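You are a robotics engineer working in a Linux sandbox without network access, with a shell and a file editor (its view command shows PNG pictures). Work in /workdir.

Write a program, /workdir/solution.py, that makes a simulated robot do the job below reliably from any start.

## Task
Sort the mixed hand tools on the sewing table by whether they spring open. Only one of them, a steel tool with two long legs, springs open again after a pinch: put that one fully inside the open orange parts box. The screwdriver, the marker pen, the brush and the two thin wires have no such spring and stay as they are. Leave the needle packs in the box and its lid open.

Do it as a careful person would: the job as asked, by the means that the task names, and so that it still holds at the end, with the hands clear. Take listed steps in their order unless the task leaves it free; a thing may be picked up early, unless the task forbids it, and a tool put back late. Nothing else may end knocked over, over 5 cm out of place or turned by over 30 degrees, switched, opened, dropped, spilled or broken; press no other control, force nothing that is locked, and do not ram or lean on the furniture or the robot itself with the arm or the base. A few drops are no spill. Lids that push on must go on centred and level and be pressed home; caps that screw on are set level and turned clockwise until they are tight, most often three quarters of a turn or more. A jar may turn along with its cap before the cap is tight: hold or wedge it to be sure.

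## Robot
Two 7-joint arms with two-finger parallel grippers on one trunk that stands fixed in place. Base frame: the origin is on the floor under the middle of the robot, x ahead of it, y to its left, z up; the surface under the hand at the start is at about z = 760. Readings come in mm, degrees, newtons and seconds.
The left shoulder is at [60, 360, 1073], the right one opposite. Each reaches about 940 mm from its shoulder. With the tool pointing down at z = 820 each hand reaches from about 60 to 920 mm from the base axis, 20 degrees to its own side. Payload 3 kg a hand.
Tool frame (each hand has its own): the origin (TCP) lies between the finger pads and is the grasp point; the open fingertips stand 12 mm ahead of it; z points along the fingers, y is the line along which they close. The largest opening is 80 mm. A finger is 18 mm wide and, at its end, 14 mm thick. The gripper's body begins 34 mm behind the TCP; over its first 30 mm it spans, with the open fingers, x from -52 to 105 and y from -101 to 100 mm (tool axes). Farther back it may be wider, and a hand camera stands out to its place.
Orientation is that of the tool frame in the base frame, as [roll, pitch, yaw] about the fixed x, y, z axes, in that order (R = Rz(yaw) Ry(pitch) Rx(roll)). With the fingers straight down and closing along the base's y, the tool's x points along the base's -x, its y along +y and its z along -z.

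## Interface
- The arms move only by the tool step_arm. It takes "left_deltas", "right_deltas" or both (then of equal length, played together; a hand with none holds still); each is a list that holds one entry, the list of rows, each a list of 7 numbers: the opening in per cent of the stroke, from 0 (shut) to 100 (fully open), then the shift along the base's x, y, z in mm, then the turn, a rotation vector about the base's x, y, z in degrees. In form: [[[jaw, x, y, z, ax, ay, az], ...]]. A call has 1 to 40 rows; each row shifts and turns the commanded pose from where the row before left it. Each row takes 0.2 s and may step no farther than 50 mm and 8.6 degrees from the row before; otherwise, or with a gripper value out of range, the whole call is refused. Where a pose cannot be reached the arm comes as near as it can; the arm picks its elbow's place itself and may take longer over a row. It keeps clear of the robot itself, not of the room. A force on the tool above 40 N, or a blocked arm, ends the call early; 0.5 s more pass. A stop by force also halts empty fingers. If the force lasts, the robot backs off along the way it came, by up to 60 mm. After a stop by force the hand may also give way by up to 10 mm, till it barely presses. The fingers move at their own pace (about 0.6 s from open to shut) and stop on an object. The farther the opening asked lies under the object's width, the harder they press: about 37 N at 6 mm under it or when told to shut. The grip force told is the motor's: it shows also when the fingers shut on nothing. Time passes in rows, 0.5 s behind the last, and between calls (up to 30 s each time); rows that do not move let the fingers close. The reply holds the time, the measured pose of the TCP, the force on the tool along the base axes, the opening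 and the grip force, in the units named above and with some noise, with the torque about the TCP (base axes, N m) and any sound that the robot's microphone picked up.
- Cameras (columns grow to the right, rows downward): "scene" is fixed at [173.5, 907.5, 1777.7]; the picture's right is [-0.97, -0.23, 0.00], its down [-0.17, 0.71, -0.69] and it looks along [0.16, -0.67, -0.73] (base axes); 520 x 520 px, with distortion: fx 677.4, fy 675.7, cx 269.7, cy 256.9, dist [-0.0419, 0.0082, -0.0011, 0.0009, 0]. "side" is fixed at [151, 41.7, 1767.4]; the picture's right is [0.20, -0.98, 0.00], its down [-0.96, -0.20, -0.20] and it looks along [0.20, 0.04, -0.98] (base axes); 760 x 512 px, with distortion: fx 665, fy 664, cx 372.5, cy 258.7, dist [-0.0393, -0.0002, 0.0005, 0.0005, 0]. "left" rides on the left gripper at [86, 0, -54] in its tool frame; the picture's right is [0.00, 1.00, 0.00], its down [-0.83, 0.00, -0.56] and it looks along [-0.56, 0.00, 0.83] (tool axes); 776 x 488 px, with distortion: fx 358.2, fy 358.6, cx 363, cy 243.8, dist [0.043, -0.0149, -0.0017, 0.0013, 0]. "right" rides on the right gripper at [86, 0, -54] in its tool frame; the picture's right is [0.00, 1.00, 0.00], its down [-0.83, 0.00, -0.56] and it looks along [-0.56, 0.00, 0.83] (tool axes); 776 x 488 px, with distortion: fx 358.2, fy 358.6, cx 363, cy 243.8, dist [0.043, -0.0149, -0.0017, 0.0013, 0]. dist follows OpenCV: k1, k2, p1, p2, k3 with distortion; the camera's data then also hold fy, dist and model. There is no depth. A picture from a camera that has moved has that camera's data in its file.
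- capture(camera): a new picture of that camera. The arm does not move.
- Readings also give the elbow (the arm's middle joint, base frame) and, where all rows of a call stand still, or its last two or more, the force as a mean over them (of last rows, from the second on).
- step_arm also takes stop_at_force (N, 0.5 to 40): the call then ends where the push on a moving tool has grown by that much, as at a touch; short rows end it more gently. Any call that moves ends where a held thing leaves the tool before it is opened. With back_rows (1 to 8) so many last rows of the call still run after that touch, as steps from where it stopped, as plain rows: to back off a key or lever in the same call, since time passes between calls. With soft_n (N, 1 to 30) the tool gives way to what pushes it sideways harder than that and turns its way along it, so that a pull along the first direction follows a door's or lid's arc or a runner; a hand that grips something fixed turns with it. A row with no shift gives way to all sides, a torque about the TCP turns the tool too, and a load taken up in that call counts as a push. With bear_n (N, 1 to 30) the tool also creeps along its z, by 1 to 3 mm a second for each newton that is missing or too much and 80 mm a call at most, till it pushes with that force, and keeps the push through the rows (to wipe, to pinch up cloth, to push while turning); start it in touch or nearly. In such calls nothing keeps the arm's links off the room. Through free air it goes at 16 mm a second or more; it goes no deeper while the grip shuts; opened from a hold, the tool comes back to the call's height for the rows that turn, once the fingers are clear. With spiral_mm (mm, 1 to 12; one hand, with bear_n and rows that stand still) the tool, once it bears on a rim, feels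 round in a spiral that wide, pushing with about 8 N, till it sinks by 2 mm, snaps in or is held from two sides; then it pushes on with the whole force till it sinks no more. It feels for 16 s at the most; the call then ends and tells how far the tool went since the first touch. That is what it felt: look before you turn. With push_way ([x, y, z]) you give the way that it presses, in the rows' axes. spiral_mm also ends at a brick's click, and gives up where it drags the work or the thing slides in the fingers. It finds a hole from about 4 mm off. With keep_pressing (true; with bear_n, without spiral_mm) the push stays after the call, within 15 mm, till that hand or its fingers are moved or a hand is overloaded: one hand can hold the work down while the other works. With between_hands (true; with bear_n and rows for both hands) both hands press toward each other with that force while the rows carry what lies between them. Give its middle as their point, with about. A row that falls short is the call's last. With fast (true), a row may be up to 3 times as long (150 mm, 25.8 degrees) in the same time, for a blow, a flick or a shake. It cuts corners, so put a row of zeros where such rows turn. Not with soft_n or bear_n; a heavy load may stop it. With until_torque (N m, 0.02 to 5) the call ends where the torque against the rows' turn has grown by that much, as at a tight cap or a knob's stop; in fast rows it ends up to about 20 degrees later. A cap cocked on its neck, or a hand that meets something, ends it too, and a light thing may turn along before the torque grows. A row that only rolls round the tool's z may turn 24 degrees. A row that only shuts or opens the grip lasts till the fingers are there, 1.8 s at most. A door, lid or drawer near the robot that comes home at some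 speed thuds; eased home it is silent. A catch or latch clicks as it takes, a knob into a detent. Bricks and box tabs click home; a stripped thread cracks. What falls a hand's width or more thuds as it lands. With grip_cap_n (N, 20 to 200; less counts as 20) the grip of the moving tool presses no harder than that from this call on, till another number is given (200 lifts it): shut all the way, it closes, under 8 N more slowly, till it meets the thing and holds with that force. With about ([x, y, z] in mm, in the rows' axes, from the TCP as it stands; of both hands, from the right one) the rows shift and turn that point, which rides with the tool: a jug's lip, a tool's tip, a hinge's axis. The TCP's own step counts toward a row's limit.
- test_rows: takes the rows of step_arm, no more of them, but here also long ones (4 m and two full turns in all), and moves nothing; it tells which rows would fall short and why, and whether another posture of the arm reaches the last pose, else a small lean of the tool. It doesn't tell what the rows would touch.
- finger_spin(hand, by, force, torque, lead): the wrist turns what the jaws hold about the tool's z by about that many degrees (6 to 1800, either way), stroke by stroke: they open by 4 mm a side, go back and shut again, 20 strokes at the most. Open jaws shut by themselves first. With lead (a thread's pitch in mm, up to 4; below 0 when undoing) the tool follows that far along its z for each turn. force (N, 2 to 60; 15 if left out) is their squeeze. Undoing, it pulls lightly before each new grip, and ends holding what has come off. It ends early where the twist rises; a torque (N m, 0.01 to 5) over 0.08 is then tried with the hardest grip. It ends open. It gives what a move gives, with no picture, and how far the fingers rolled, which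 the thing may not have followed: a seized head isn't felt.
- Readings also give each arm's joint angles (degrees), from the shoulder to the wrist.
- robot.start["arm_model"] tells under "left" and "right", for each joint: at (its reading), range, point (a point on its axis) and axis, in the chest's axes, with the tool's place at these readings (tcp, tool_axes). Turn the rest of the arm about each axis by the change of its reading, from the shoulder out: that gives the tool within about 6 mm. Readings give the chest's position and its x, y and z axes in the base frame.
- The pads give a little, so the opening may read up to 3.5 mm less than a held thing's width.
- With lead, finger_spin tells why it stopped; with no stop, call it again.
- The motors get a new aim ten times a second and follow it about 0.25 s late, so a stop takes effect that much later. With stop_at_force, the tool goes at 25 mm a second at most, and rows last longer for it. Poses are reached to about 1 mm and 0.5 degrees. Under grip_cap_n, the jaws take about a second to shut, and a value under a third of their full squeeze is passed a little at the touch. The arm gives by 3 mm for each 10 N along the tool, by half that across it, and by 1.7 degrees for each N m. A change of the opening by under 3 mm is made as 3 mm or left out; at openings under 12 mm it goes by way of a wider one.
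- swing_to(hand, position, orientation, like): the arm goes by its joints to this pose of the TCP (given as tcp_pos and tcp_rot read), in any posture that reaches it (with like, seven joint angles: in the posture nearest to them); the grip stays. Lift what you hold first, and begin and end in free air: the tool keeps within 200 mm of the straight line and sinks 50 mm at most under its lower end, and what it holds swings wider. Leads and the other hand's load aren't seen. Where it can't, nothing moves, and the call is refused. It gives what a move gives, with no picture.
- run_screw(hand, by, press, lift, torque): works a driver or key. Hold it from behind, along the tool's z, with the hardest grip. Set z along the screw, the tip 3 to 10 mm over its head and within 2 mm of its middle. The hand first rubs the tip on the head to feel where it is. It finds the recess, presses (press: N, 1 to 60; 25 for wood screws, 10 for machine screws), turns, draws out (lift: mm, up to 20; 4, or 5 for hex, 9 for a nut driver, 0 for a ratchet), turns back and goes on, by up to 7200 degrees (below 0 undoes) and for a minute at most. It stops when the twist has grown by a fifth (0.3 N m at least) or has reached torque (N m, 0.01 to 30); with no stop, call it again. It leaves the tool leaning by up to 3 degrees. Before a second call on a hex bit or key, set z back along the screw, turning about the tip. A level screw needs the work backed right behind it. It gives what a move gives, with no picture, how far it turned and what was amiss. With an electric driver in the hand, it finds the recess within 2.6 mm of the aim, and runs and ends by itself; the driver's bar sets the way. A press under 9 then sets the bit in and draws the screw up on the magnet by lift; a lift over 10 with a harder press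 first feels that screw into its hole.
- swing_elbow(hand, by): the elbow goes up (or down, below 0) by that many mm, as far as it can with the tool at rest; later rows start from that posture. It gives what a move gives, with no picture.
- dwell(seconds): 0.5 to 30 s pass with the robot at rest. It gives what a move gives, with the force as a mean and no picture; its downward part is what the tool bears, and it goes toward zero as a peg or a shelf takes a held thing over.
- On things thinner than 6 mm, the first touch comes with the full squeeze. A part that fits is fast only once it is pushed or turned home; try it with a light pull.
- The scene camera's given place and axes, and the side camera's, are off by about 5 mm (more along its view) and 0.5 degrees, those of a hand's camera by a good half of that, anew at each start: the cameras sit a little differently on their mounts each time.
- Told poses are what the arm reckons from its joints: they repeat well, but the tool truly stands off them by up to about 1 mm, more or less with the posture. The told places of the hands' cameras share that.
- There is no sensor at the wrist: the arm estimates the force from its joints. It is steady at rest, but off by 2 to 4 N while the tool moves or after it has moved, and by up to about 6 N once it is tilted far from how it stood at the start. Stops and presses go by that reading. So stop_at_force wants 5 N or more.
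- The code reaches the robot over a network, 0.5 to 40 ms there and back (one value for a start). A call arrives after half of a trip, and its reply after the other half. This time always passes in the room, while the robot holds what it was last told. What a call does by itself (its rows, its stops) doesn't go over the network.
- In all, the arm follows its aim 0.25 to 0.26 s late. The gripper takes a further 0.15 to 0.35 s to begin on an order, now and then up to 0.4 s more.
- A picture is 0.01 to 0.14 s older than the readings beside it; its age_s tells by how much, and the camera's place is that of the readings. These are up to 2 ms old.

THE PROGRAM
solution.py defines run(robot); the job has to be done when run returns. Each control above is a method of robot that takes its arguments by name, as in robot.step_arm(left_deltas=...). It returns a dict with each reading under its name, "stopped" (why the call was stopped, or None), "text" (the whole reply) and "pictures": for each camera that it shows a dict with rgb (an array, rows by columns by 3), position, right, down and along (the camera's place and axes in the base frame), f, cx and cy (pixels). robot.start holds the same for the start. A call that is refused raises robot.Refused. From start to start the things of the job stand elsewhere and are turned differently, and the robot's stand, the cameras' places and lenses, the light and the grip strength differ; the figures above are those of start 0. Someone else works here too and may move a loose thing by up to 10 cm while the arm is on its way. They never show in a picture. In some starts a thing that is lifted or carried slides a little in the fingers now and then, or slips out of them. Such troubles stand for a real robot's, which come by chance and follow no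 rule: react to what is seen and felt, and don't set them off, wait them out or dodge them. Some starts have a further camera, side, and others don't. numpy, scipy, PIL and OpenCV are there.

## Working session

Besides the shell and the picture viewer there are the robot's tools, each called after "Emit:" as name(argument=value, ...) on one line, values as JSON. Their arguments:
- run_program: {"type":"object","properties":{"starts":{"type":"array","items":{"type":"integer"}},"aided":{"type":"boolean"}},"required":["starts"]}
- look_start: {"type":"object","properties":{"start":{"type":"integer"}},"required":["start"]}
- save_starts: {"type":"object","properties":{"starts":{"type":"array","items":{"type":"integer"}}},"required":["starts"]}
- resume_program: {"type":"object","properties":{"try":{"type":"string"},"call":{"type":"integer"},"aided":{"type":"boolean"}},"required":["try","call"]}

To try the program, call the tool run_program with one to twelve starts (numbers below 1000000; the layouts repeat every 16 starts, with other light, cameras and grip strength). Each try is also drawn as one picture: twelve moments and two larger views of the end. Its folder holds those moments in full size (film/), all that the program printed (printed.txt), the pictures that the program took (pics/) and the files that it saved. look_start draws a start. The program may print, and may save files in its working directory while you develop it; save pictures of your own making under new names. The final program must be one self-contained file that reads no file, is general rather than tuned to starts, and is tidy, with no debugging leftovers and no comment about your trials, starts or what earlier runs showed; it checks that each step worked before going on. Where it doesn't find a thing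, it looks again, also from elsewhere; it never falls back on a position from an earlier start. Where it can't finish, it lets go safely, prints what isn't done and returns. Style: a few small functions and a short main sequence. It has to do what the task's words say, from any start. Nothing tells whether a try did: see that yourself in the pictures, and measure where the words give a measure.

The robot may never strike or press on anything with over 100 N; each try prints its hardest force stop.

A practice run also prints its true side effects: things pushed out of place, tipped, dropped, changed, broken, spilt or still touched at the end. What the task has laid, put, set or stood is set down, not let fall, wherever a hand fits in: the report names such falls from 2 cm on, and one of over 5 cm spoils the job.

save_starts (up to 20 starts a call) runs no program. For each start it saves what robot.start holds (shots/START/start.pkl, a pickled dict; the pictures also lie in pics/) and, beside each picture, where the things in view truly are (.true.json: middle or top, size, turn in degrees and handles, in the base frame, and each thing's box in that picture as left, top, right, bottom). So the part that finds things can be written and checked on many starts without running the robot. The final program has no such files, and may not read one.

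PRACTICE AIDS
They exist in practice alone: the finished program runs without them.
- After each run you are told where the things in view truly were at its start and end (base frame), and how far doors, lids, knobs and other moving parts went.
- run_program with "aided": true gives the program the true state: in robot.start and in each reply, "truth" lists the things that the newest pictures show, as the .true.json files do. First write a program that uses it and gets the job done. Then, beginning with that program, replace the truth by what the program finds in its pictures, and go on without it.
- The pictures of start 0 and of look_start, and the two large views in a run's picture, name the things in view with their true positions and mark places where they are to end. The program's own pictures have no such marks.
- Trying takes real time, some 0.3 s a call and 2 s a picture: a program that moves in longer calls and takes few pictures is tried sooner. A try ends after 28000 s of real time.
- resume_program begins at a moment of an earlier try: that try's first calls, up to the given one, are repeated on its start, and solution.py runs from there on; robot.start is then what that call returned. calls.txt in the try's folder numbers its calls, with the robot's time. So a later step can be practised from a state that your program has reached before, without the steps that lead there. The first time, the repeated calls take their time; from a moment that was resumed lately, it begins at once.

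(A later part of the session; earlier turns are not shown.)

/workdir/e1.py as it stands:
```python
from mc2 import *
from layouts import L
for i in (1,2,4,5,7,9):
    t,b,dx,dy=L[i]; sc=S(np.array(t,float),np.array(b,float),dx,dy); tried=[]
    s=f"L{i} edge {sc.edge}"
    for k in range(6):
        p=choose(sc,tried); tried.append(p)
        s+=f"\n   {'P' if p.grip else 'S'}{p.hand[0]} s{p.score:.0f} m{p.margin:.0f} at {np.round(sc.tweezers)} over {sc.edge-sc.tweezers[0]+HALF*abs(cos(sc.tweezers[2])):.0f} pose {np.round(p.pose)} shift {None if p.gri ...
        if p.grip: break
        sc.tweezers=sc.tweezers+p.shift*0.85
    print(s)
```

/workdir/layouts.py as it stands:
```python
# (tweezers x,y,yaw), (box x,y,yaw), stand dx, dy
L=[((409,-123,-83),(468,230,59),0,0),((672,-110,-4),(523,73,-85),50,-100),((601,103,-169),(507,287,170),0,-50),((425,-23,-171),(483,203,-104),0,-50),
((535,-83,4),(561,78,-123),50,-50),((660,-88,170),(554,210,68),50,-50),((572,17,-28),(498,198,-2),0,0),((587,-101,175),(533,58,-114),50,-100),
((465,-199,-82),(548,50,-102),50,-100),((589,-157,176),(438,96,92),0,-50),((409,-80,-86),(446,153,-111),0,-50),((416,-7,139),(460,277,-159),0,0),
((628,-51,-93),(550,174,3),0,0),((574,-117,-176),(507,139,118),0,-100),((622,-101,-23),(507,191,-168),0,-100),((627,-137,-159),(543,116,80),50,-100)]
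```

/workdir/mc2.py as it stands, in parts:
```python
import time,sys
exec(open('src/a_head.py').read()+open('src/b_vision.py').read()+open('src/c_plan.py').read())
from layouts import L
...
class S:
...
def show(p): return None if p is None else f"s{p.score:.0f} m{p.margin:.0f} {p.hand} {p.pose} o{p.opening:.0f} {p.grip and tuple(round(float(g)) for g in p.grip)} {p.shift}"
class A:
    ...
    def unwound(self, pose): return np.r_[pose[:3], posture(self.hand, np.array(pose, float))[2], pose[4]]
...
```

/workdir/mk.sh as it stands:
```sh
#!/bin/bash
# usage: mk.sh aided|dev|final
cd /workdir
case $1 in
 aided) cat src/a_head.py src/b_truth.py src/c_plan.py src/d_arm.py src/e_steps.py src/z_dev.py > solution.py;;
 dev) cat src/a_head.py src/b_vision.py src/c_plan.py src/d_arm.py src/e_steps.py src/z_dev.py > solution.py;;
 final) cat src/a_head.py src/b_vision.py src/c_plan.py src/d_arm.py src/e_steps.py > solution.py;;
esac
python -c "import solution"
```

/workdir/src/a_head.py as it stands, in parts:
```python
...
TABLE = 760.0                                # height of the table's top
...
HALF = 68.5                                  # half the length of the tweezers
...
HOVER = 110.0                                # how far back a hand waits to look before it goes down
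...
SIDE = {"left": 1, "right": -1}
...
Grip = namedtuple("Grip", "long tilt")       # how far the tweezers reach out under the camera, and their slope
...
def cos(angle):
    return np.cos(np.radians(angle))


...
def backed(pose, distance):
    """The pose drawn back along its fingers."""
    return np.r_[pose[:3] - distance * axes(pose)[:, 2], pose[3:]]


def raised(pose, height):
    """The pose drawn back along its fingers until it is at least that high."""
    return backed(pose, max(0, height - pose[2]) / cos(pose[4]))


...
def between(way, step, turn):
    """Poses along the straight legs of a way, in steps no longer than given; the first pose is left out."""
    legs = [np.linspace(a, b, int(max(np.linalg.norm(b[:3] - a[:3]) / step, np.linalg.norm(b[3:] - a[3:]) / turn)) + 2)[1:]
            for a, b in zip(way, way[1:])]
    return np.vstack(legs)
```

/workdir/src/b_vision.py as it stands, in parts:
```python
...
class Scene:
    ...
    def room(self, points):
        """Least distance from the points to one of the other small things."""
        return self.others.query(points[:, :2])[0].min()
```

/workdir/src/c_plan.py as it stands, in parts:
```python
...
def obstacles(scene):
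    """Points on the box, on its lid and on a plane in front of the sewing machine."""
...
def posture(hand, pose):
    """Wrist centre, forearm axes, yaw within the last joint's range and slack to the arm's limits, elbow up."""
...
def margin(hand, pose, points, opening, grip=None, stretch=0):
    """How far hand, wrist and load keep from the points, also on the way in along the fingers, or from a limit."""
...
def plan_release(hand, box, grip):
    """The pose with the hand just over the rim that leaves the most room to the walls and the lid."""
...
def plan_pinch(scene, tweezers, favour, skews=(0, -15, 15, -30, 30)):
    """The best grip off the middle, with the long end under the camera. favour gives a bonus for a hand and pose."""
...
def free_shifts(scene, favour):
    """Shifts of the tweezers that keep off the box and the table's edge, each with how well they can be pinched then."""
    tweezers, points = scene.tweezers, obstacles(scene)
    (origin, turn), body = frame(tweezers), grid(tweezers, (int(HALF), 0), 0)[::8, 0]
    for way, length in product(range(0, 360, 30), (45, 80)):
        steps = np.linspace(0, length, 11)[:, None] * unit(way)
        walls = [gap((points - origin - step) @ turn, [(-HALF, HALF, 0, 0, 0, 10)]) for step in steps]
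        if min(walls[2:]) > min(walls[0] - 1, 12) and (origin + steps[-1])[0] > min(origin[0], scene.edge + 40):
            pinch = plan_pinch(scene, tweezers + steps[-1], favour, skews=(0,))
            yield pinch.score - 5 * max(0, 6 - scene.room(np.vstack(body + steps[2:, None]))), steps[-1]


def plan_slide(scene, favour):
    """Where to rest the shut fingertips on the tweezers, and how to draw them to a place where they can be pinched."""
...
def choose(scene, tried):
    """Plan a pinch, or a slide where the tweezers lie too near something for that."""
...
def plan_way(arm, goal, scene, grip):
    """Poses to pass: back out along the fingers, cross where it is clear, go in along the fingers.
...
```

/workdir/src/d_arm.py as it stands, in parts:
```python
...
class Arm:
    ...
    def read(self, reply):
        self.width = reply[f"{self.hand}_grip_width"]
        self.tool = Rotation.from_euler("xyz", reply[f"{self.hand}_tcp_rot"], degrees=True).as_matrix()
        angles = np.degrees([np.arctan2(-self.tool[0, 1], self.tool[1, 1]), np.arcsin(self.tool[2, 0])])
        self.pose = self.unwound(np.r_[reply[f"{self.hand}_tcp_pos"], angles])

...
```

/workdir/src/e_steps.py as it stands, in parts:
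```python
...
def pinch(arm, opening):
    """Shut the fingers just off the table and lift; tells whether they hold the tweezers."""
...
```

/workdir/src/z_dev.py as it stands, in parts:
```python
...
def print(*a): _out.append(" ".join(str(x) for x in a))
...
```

```bash
cd /workdir && cat > e2.py <<'E'
from mc2 import *
from layouts import L
for t in [(535,-83,4),(500,-100,0),(505,-95,-8),(510,-100,12)]:
    _,b,dx,dy=L[4]; sc=S(np.array(t,float),np.array(b,float),dx,dy)
    at_box = {hand: 3 * min(plan_release(hand, sc.box, Grip(HALF + 30, 14)).margin - 7, 0) for hand in SIDE}
    fav=lambda hand,pose,carries=True: carries*at_box[hand]+min(0, posture(hand, backed(pose, HOVER))[3])
    print(t,at_box,show(plan_pinch(sc,sc.tweezers,fav)))
    for g,s in sorted(free_shifts(sc,fav),key=lambda e:-e[0])[:8]:
        e=sc.tweezers+s; print('   ',round(g),s,'over',round(sc.edge-e[0]+HALF*abs(cos(e[2]))))
    print('  ->',show(plan_slide(sc,fav)))
E
python e2.py
```

```text
(535, -83, 4) {'left': 0, 'right': 0} s-26 m1 left [501. -87. 774. 199.  22.] o33 (98, 22) None
    19 [-39. -23.   0.] over -7
    5 [-45.   0.   0.] over -1
    -1 [-69.  40.   0.] over 24
    -5 [-40. -69.   0.] over -6
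    -9 [-69. -40.   0.] over 24
    -14 [ 40. -69.   0.] over -86
    -29 [ -0. -80.   0.] over -46
    -31 [ 23. -39.   0.] over -68
  -> s40 m25 left [511. -81. 782. 244.  25.] o0 None [-39. -23.   0.]
(500, -100, 0) {'left': 0, 'right': 0} s9 m12 left [ 466. -100.  774.  180.   22.] o34 (98, 22) None
    3 [-39.  22.   0.] over 28
    -5 [ -0. -45.   0.] over -10
    -5 [ -0. -80.   0.] over -10
    -7 [-23. -39.   0.] over 12
    -10 [-39. -23.   0.] over 28
    -21 [ 40. -69.   0.] over -50
    -22 [-22.  39.   0.] over 12
    -25 [ 69. -40.   0.] over -80
  -> s25 m29 left [502. -97. 782. 240.  25.] o0 None [-39.  22.   0.]
(505, -95, -8) {'left': 0, 'right': 0} s-1 m10 left [471. -91. 774. 187.  22.] o33 (98, 22) None
    -8 [-23. -39.   0.] over 6
    -9 [-40. -69.   0.] over 24
    -11 [-39. -23.   0.] over 23
    -15 [-40.  69.   0.] over 24
    -16 [ -0. -80.   0.] over -16
    -19 [ 40. -69.   0.] over -56
    -23 [ -0. -45.   0.] over -16
    -33 [-39.  22.   0.] over 23
  -> s14 m25 left [454. -88. 780.  37.   0.] o0 None [-23. -39.   0.]
(510, -100, 12) {'left': 0, 'right': 0} s-4 m23 left [ 476. -107.  774.  192.   22.] o34 (98, 22) None
    21 [-45.   0.   0.] over 23
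    15 [-39.  22.   0.] over 17
    4 [-39. -23.   0.] over 17
    -5 [-23. -39.   0.] over 1
    -8 [-40. -69.   0.] over 18
    -9 [ 40. -69.   0.] over -62
    -11 [ -0. -80.   0.] over -22
    -11 [45.  0.  0.] over -67
  -> s43 m30 left [511. -96. 782. 252.  25.] o0 None [-45.   0.   0.]
```

```bash
cd /workdir && python - <<'E'
p='src/c_plan.py'; s=open(p).read()
old='''            yield pinch.score - 5 * max(0, 6 - scene.room(np.vstack(body + steps[2:, None]))), steps[-1]
'''
new='''            crowded = max(0, 6 - scene.room(np.vstack(body + steps[2:, None])))
            overhang = max(0, scene.edge + 10 - (body + steps[-1])[:, 0].min())
            yield pinch.score - 5 * crowded - 0.6 * overhang, steps[-1]
'''
assert old in s; open(p,'w').write(s.replace(old,new))
E
python e1.py; python e2.py | grep -v '^    '; nproc
for k in 1 2 3 4; do (OMP_NUM_THREADS=1 timeout 500 python mc4.py 3$k 30 > v/mc_$k.txt &) ; done; sleep 400; cat v/mc_?.txt | wc -l; cat v/mc_?.txt | sort -n | head -12
```

```text
L1 edge 421
   Pr s16 m32 at [ 672. -110.   -4.] over -183 pose [ 702. -112.  772.  341.    0.] shift None
L2 edge 371
   Sl s37 m28 at [ 601.  103. -169.] over -163 pose [ 601.  104.  782. -124.   43.] shift [ -0. -80.   0.]
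   Pl s19 m25 at [ 601.   35. -169.] over -163 pose [569.  27. 774. 221.  14.] shift None
L4 edge 421
   Sl s38 m25 at [535. -83.   4.] over -46 pose [511. -81. 782. 244.  25.] shift [-39. -23.   0.]
   Pl s8 m17 at [ 502. -102.    4.] over -13 pose [ 467. -105.  774.  184.   22.] shift None
L5 edge 421
   Pl s25 m31 at [660. -88. 170.] over -172 pose [628. -82. 774. 530.  14.] shift None
L7 edge 421
   Sr s17 m10 at [ 587. -101.  175.] over -98 pose [ 636. -100.  782.  475.  -15.] shift [ -0. -80.   0.]
   Pr s18 m26 at [ 587. -169.  175.] over -98 pose [ 605. -171.  774.  340.   14.] shift None
L9 edge 371
   Pl s25 m36 at [ 589. -157.  176.] over -150 pose [ 556. -155.  774.  536.   14.] shift None
(535, -83, 4) {'left': 0, 'right': 0} s-26 m1 left [501. -87. 774. 199.  22.] o33 (98, 22) None
  -> s38 m25 left [511. -81. 782. 244.  25.] o0 None [-39. -23.   0.]
(500, -100, 0) {'left': 0, 'right': 0} s9 m12 left [ 466. -100.  774.  180.   22.] o34 (98, 22) None
  -> s17 m33 left [ 448. -100.  780.   30.    0.] o0 None [ -0. -45.   0.]
(505, -95, -8) {'left': 0, 'right': 0} s-1 m10 left [471. -91. 774. 187.  22.] o33 (98, 22) None
  -> s6 m25 left [454. -88. 780.  37.   0.] o0 None [ -0. -80.   0.]
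(510, -100, 12) {'left': 0, 'right': 0} s-4 m23 left [ 476. -107.  774.  192.   22.] o34 (98, 22) None
  -> s23 m30 left [511. -96. 782. 252.  25.] o0 None [-45.   0.   0.]
2
120
-18 1 50,0 b[ 528.  258. -141.] t[555.  49. 147.] | Pl s16 m23 w28 | R m8 w-18
-9 1 0,0 b[456. 312. 180.] t[ 628. -104.  -40.] | Pr s25 m32 w46 | R m8 w-9
-4 1 0,-100 b[550. 172. 154.] t[467.  -4.  40.] | Pr s22 m22 w7 | R m8 w-4
-2 1 0,-100 b[475. 216. 179.] t[ 462.   22. -149.] | Pr s15 m18 w9 | R m8 w-2
3 1 0,-100 b[ 508.  220. -177.] t[518.  12. 166.] | Pl s11 m24 w24 | R m5 w3
3 1 50,-100 b[ 519.  215. -172.] t[623. -39. -95.] | Pl s25 m50 w37 | R m8 w3
3 1 50,0 b[501. 247. -83.] t[630. 102. -13.] | Pr s10 m12 w8 | R m8 w3
3 2 0,-100 b[ 520.   48. -153.] t[ 478. -199.   89.] | Sl s45 m28 w39 | Pr s19 m29 w44 | R m8 w3
6 1 0,-50 b[ 474.  280. -169.] t[520.  87.  94.] | Pr s22 m27 w22 | R m8 w6
8 1 0,0 b[ 455.  223. -113.] t[570. -63. 106.] | Pl s25 m41 w32 | R m8 w8
8 1 50,-50 b[547. 105. -92.] t[ 669. -110.  106.] | Pr s18 m25 w24 | R m5 w8
8 1 50,0 b[474. 309. 114.] t[ 650.  142. -179.] | Pl s22 m26 w26 | R m5 w26
```

```bash
cd /workdir && cat > e3.py <<'E'
from mc2 import *
for dx,dy,b,t in [(50,0,(528,258,-141),(555,49,147)),(0,0,(456,312,180),(628,-104,-40)),(0,-100,(550,172,154),(467,-4,40)),(0,-100,(475,216,179),(462,22,-149))]:
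    sc=S(t,b,dx,dy); p=choose(sc,[]); r=plan_release(p.hand,sc.box,p.grip); print(show(p)); print(show(r))
    a=A(p.hand,backed(p.pose,40),0); g=Grip(p.grip.long,p.grip.tilt+15)
    w=plan_way(a,backed(r.pose,HOVER),sc,g); P=between([a.pose,*w],25,12); pts=obstacles(sc)
    print('  clear',[round(margin(a.hand,q,pts,0,g,stretch=999)) for q in P]); print('  slack',[round(posture(a.hand,q)[3]) for q in P])
E
python e3.py
```

```text
s16 m23 left [583.  29. 774. 312.  22.] o41 (98, 22) None
s12 m8 left [530. 289. 805.  84.   8.] o14 (98, 22) None
  clear [28, 28, 28, 28, 28, 28, 28, 28, 28, 44, 45, 52, 55, 52, 43, 24, 5, -3, 9, 25, 35, 42, 52, 62, 74, 86, 73, 55, 33, 18]
  slack [70, 61, 52, 42, 31, 20, 8, -5, -18, 1, 23, 46, 71, 83, 75, 71, 68, 64, 60, 57, 53, 50, 46, 42, 38, 35, 35, 35, 36, 37]
s25 m32 right [603. -83. 774. 140.  14.] o34 (98, 14) None
s10 m8 right [416. 334. 802. 495.   0.] o14 (98, 14) None
  clear [77, 82, 86, 89, 95, 98, 104, 107, 114, 115, 125, 128, 116, 104, 80, 56, 33, 13, 13, 16, 18, 19, 24, 42, 63, 83, 74, 65, 56, 48, 39, 29]
  slack [39, 43, 46, 50, 54, 58, 62, 66, 71, 75, 77, 79, 81, 83, 85, 87, 89, 91, 92, 78, 65, 51, 36, 22, 7, -9, -4, 1, 4, 7, 10, 11]
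s22 m22 right [442. -25. 774. 220.  14.] o34 (98, 14) None
s12 m8 right [542. 201. 802. 469.   0.] o14 (98, 14) None
  clear [23, 23, 23, 27, 39, 39, 39, 39, 47, 63, 51, 42, 35, 31, 25, 19, 10, 23, 42, 48, 55, 63, 73, 83, 74, 65, 56, 47, 38, 29]
  slack [-2, 2, 7, 12, 18, 24, 27, 27, 27, 27, 39, 49, 57, 61, 66, 70, 75, 79, 84, 88, 92, 71, 50, 31, 36, 41, 45, 48, 50, 52]
s16 m19 right [434.   4. 774. 226.  14.] o41 (98, 14) None
s12 m8 right [455. 238. 802. 494.   0.] o14 (98, 14) None
  clear [19, 19, 19, 23, 35, 35, 35, 35, 43, 59, 58, 59, 61, 63, 36, 14, 15, 20, 24, 36, 51, 67, 83, 74, 65, 56, 47, 38, 29]
  slack [0, 4, 9, 14, 19, 22, 22, 22, 22, 22, 38, 52, 62, 68, 71, 74, 77, 81, 84, 87, 91, 73, 52, 58, 62, 66, 70, 72, 74]
```

```bash
cd /workdir && cat > e4.py <<'E'
from mc2 import *
def plan_way2(arm, goal, scene, grip, H, SH):
    points, start, goal, ways = obstacles(scene), arm.pose, arm.unwound(goal), []
    for height, rise, shift in product(H, (0, 1), SH):
        out, over = raised(start, height * rise), raised(goal, height)
        way = [out, (out + over) / 2 + (*shift, 0, 0, 0), over, goal]
        poses = between([start, *way], 20, 12)
        margins = np.array([margin(arm.hand, pose, points, arm.opening, grip, stretch=18) for pose in poses])
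        cost = 1 + np.exp((22 - np.maximum(margins, -30)) / 5)
        if grip:
            cost += (poses[:, 2] - TABLE) / 60 + np.maximum(0, scene.edge + 60 - poses[:, 0]) / 10
        ways.append((cost.sum(), way,(height,rise,shift,round(margins.min()))))
    return min(ways, key=lambda entry: entry[0])
S5=((0, 0), (-80, 0), (80, 0), (0, -80), (0, 80))
for dx,dy,b,t in [(50,0,(528,258,-141),(555,49,147)),(0,0,(456,312,180),(628,-104,-40)),(0,-100,(550,172,154),(467,-4,40)),(0,-100,(475,216,179),(462,22,-149))]:
    sc=S(t,b,dx,dy); p=choose(sc,[]); r=plan_release(p.hand,sc.box,p.grip)
    a=A(p.hand,backed(p.pose,40),0); g=Grip(p.grip.long,p.grip.tilt+15)
    for H,SH in ((range(860,1071,30),S5),(range(860,1131,30),S5),(range(860,1131,30),list(product((-160,-80,0,80,160),repeat=2)))):
        t0=time.time(); c,w,i=plan_way2(a,backed(r.pose,HOVER),sc,g,H,SH); print(round(c),i,round(time.time()-t0,1))
    print()
E
python e4.py
```

```text
515 (1010, 1, (0, -80), -2) 1.9
515 (1010, 1, (0, -80), -2) 2.5
208 (980, 1, (-160, -80), 18) 13.9

255 (1040, 1, (0, 0), 9) 1.9
255 (1040, 1, (0, 0), 9) 2.6
233 (1010, 1, (160, 0), 15) 14.0

223 (1040, 1, (0, 0), 10) 1.6
223 (1040, 1, (0, 0), 10) 2.2
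223 (1040, 1, (0, 0), 10) 12.4

234 (1040, 1, (0, -80), 11) 1.5
234 (1040, 1, (0, -80), 11) 2.1
234 (1040, 1, (0, -80), 11) 12.1
```

```bash
cd /workdir && ./mk.sh final && cp solution.py final_v2.py && wc -l solution.py
```

```text
714 solution.py
```

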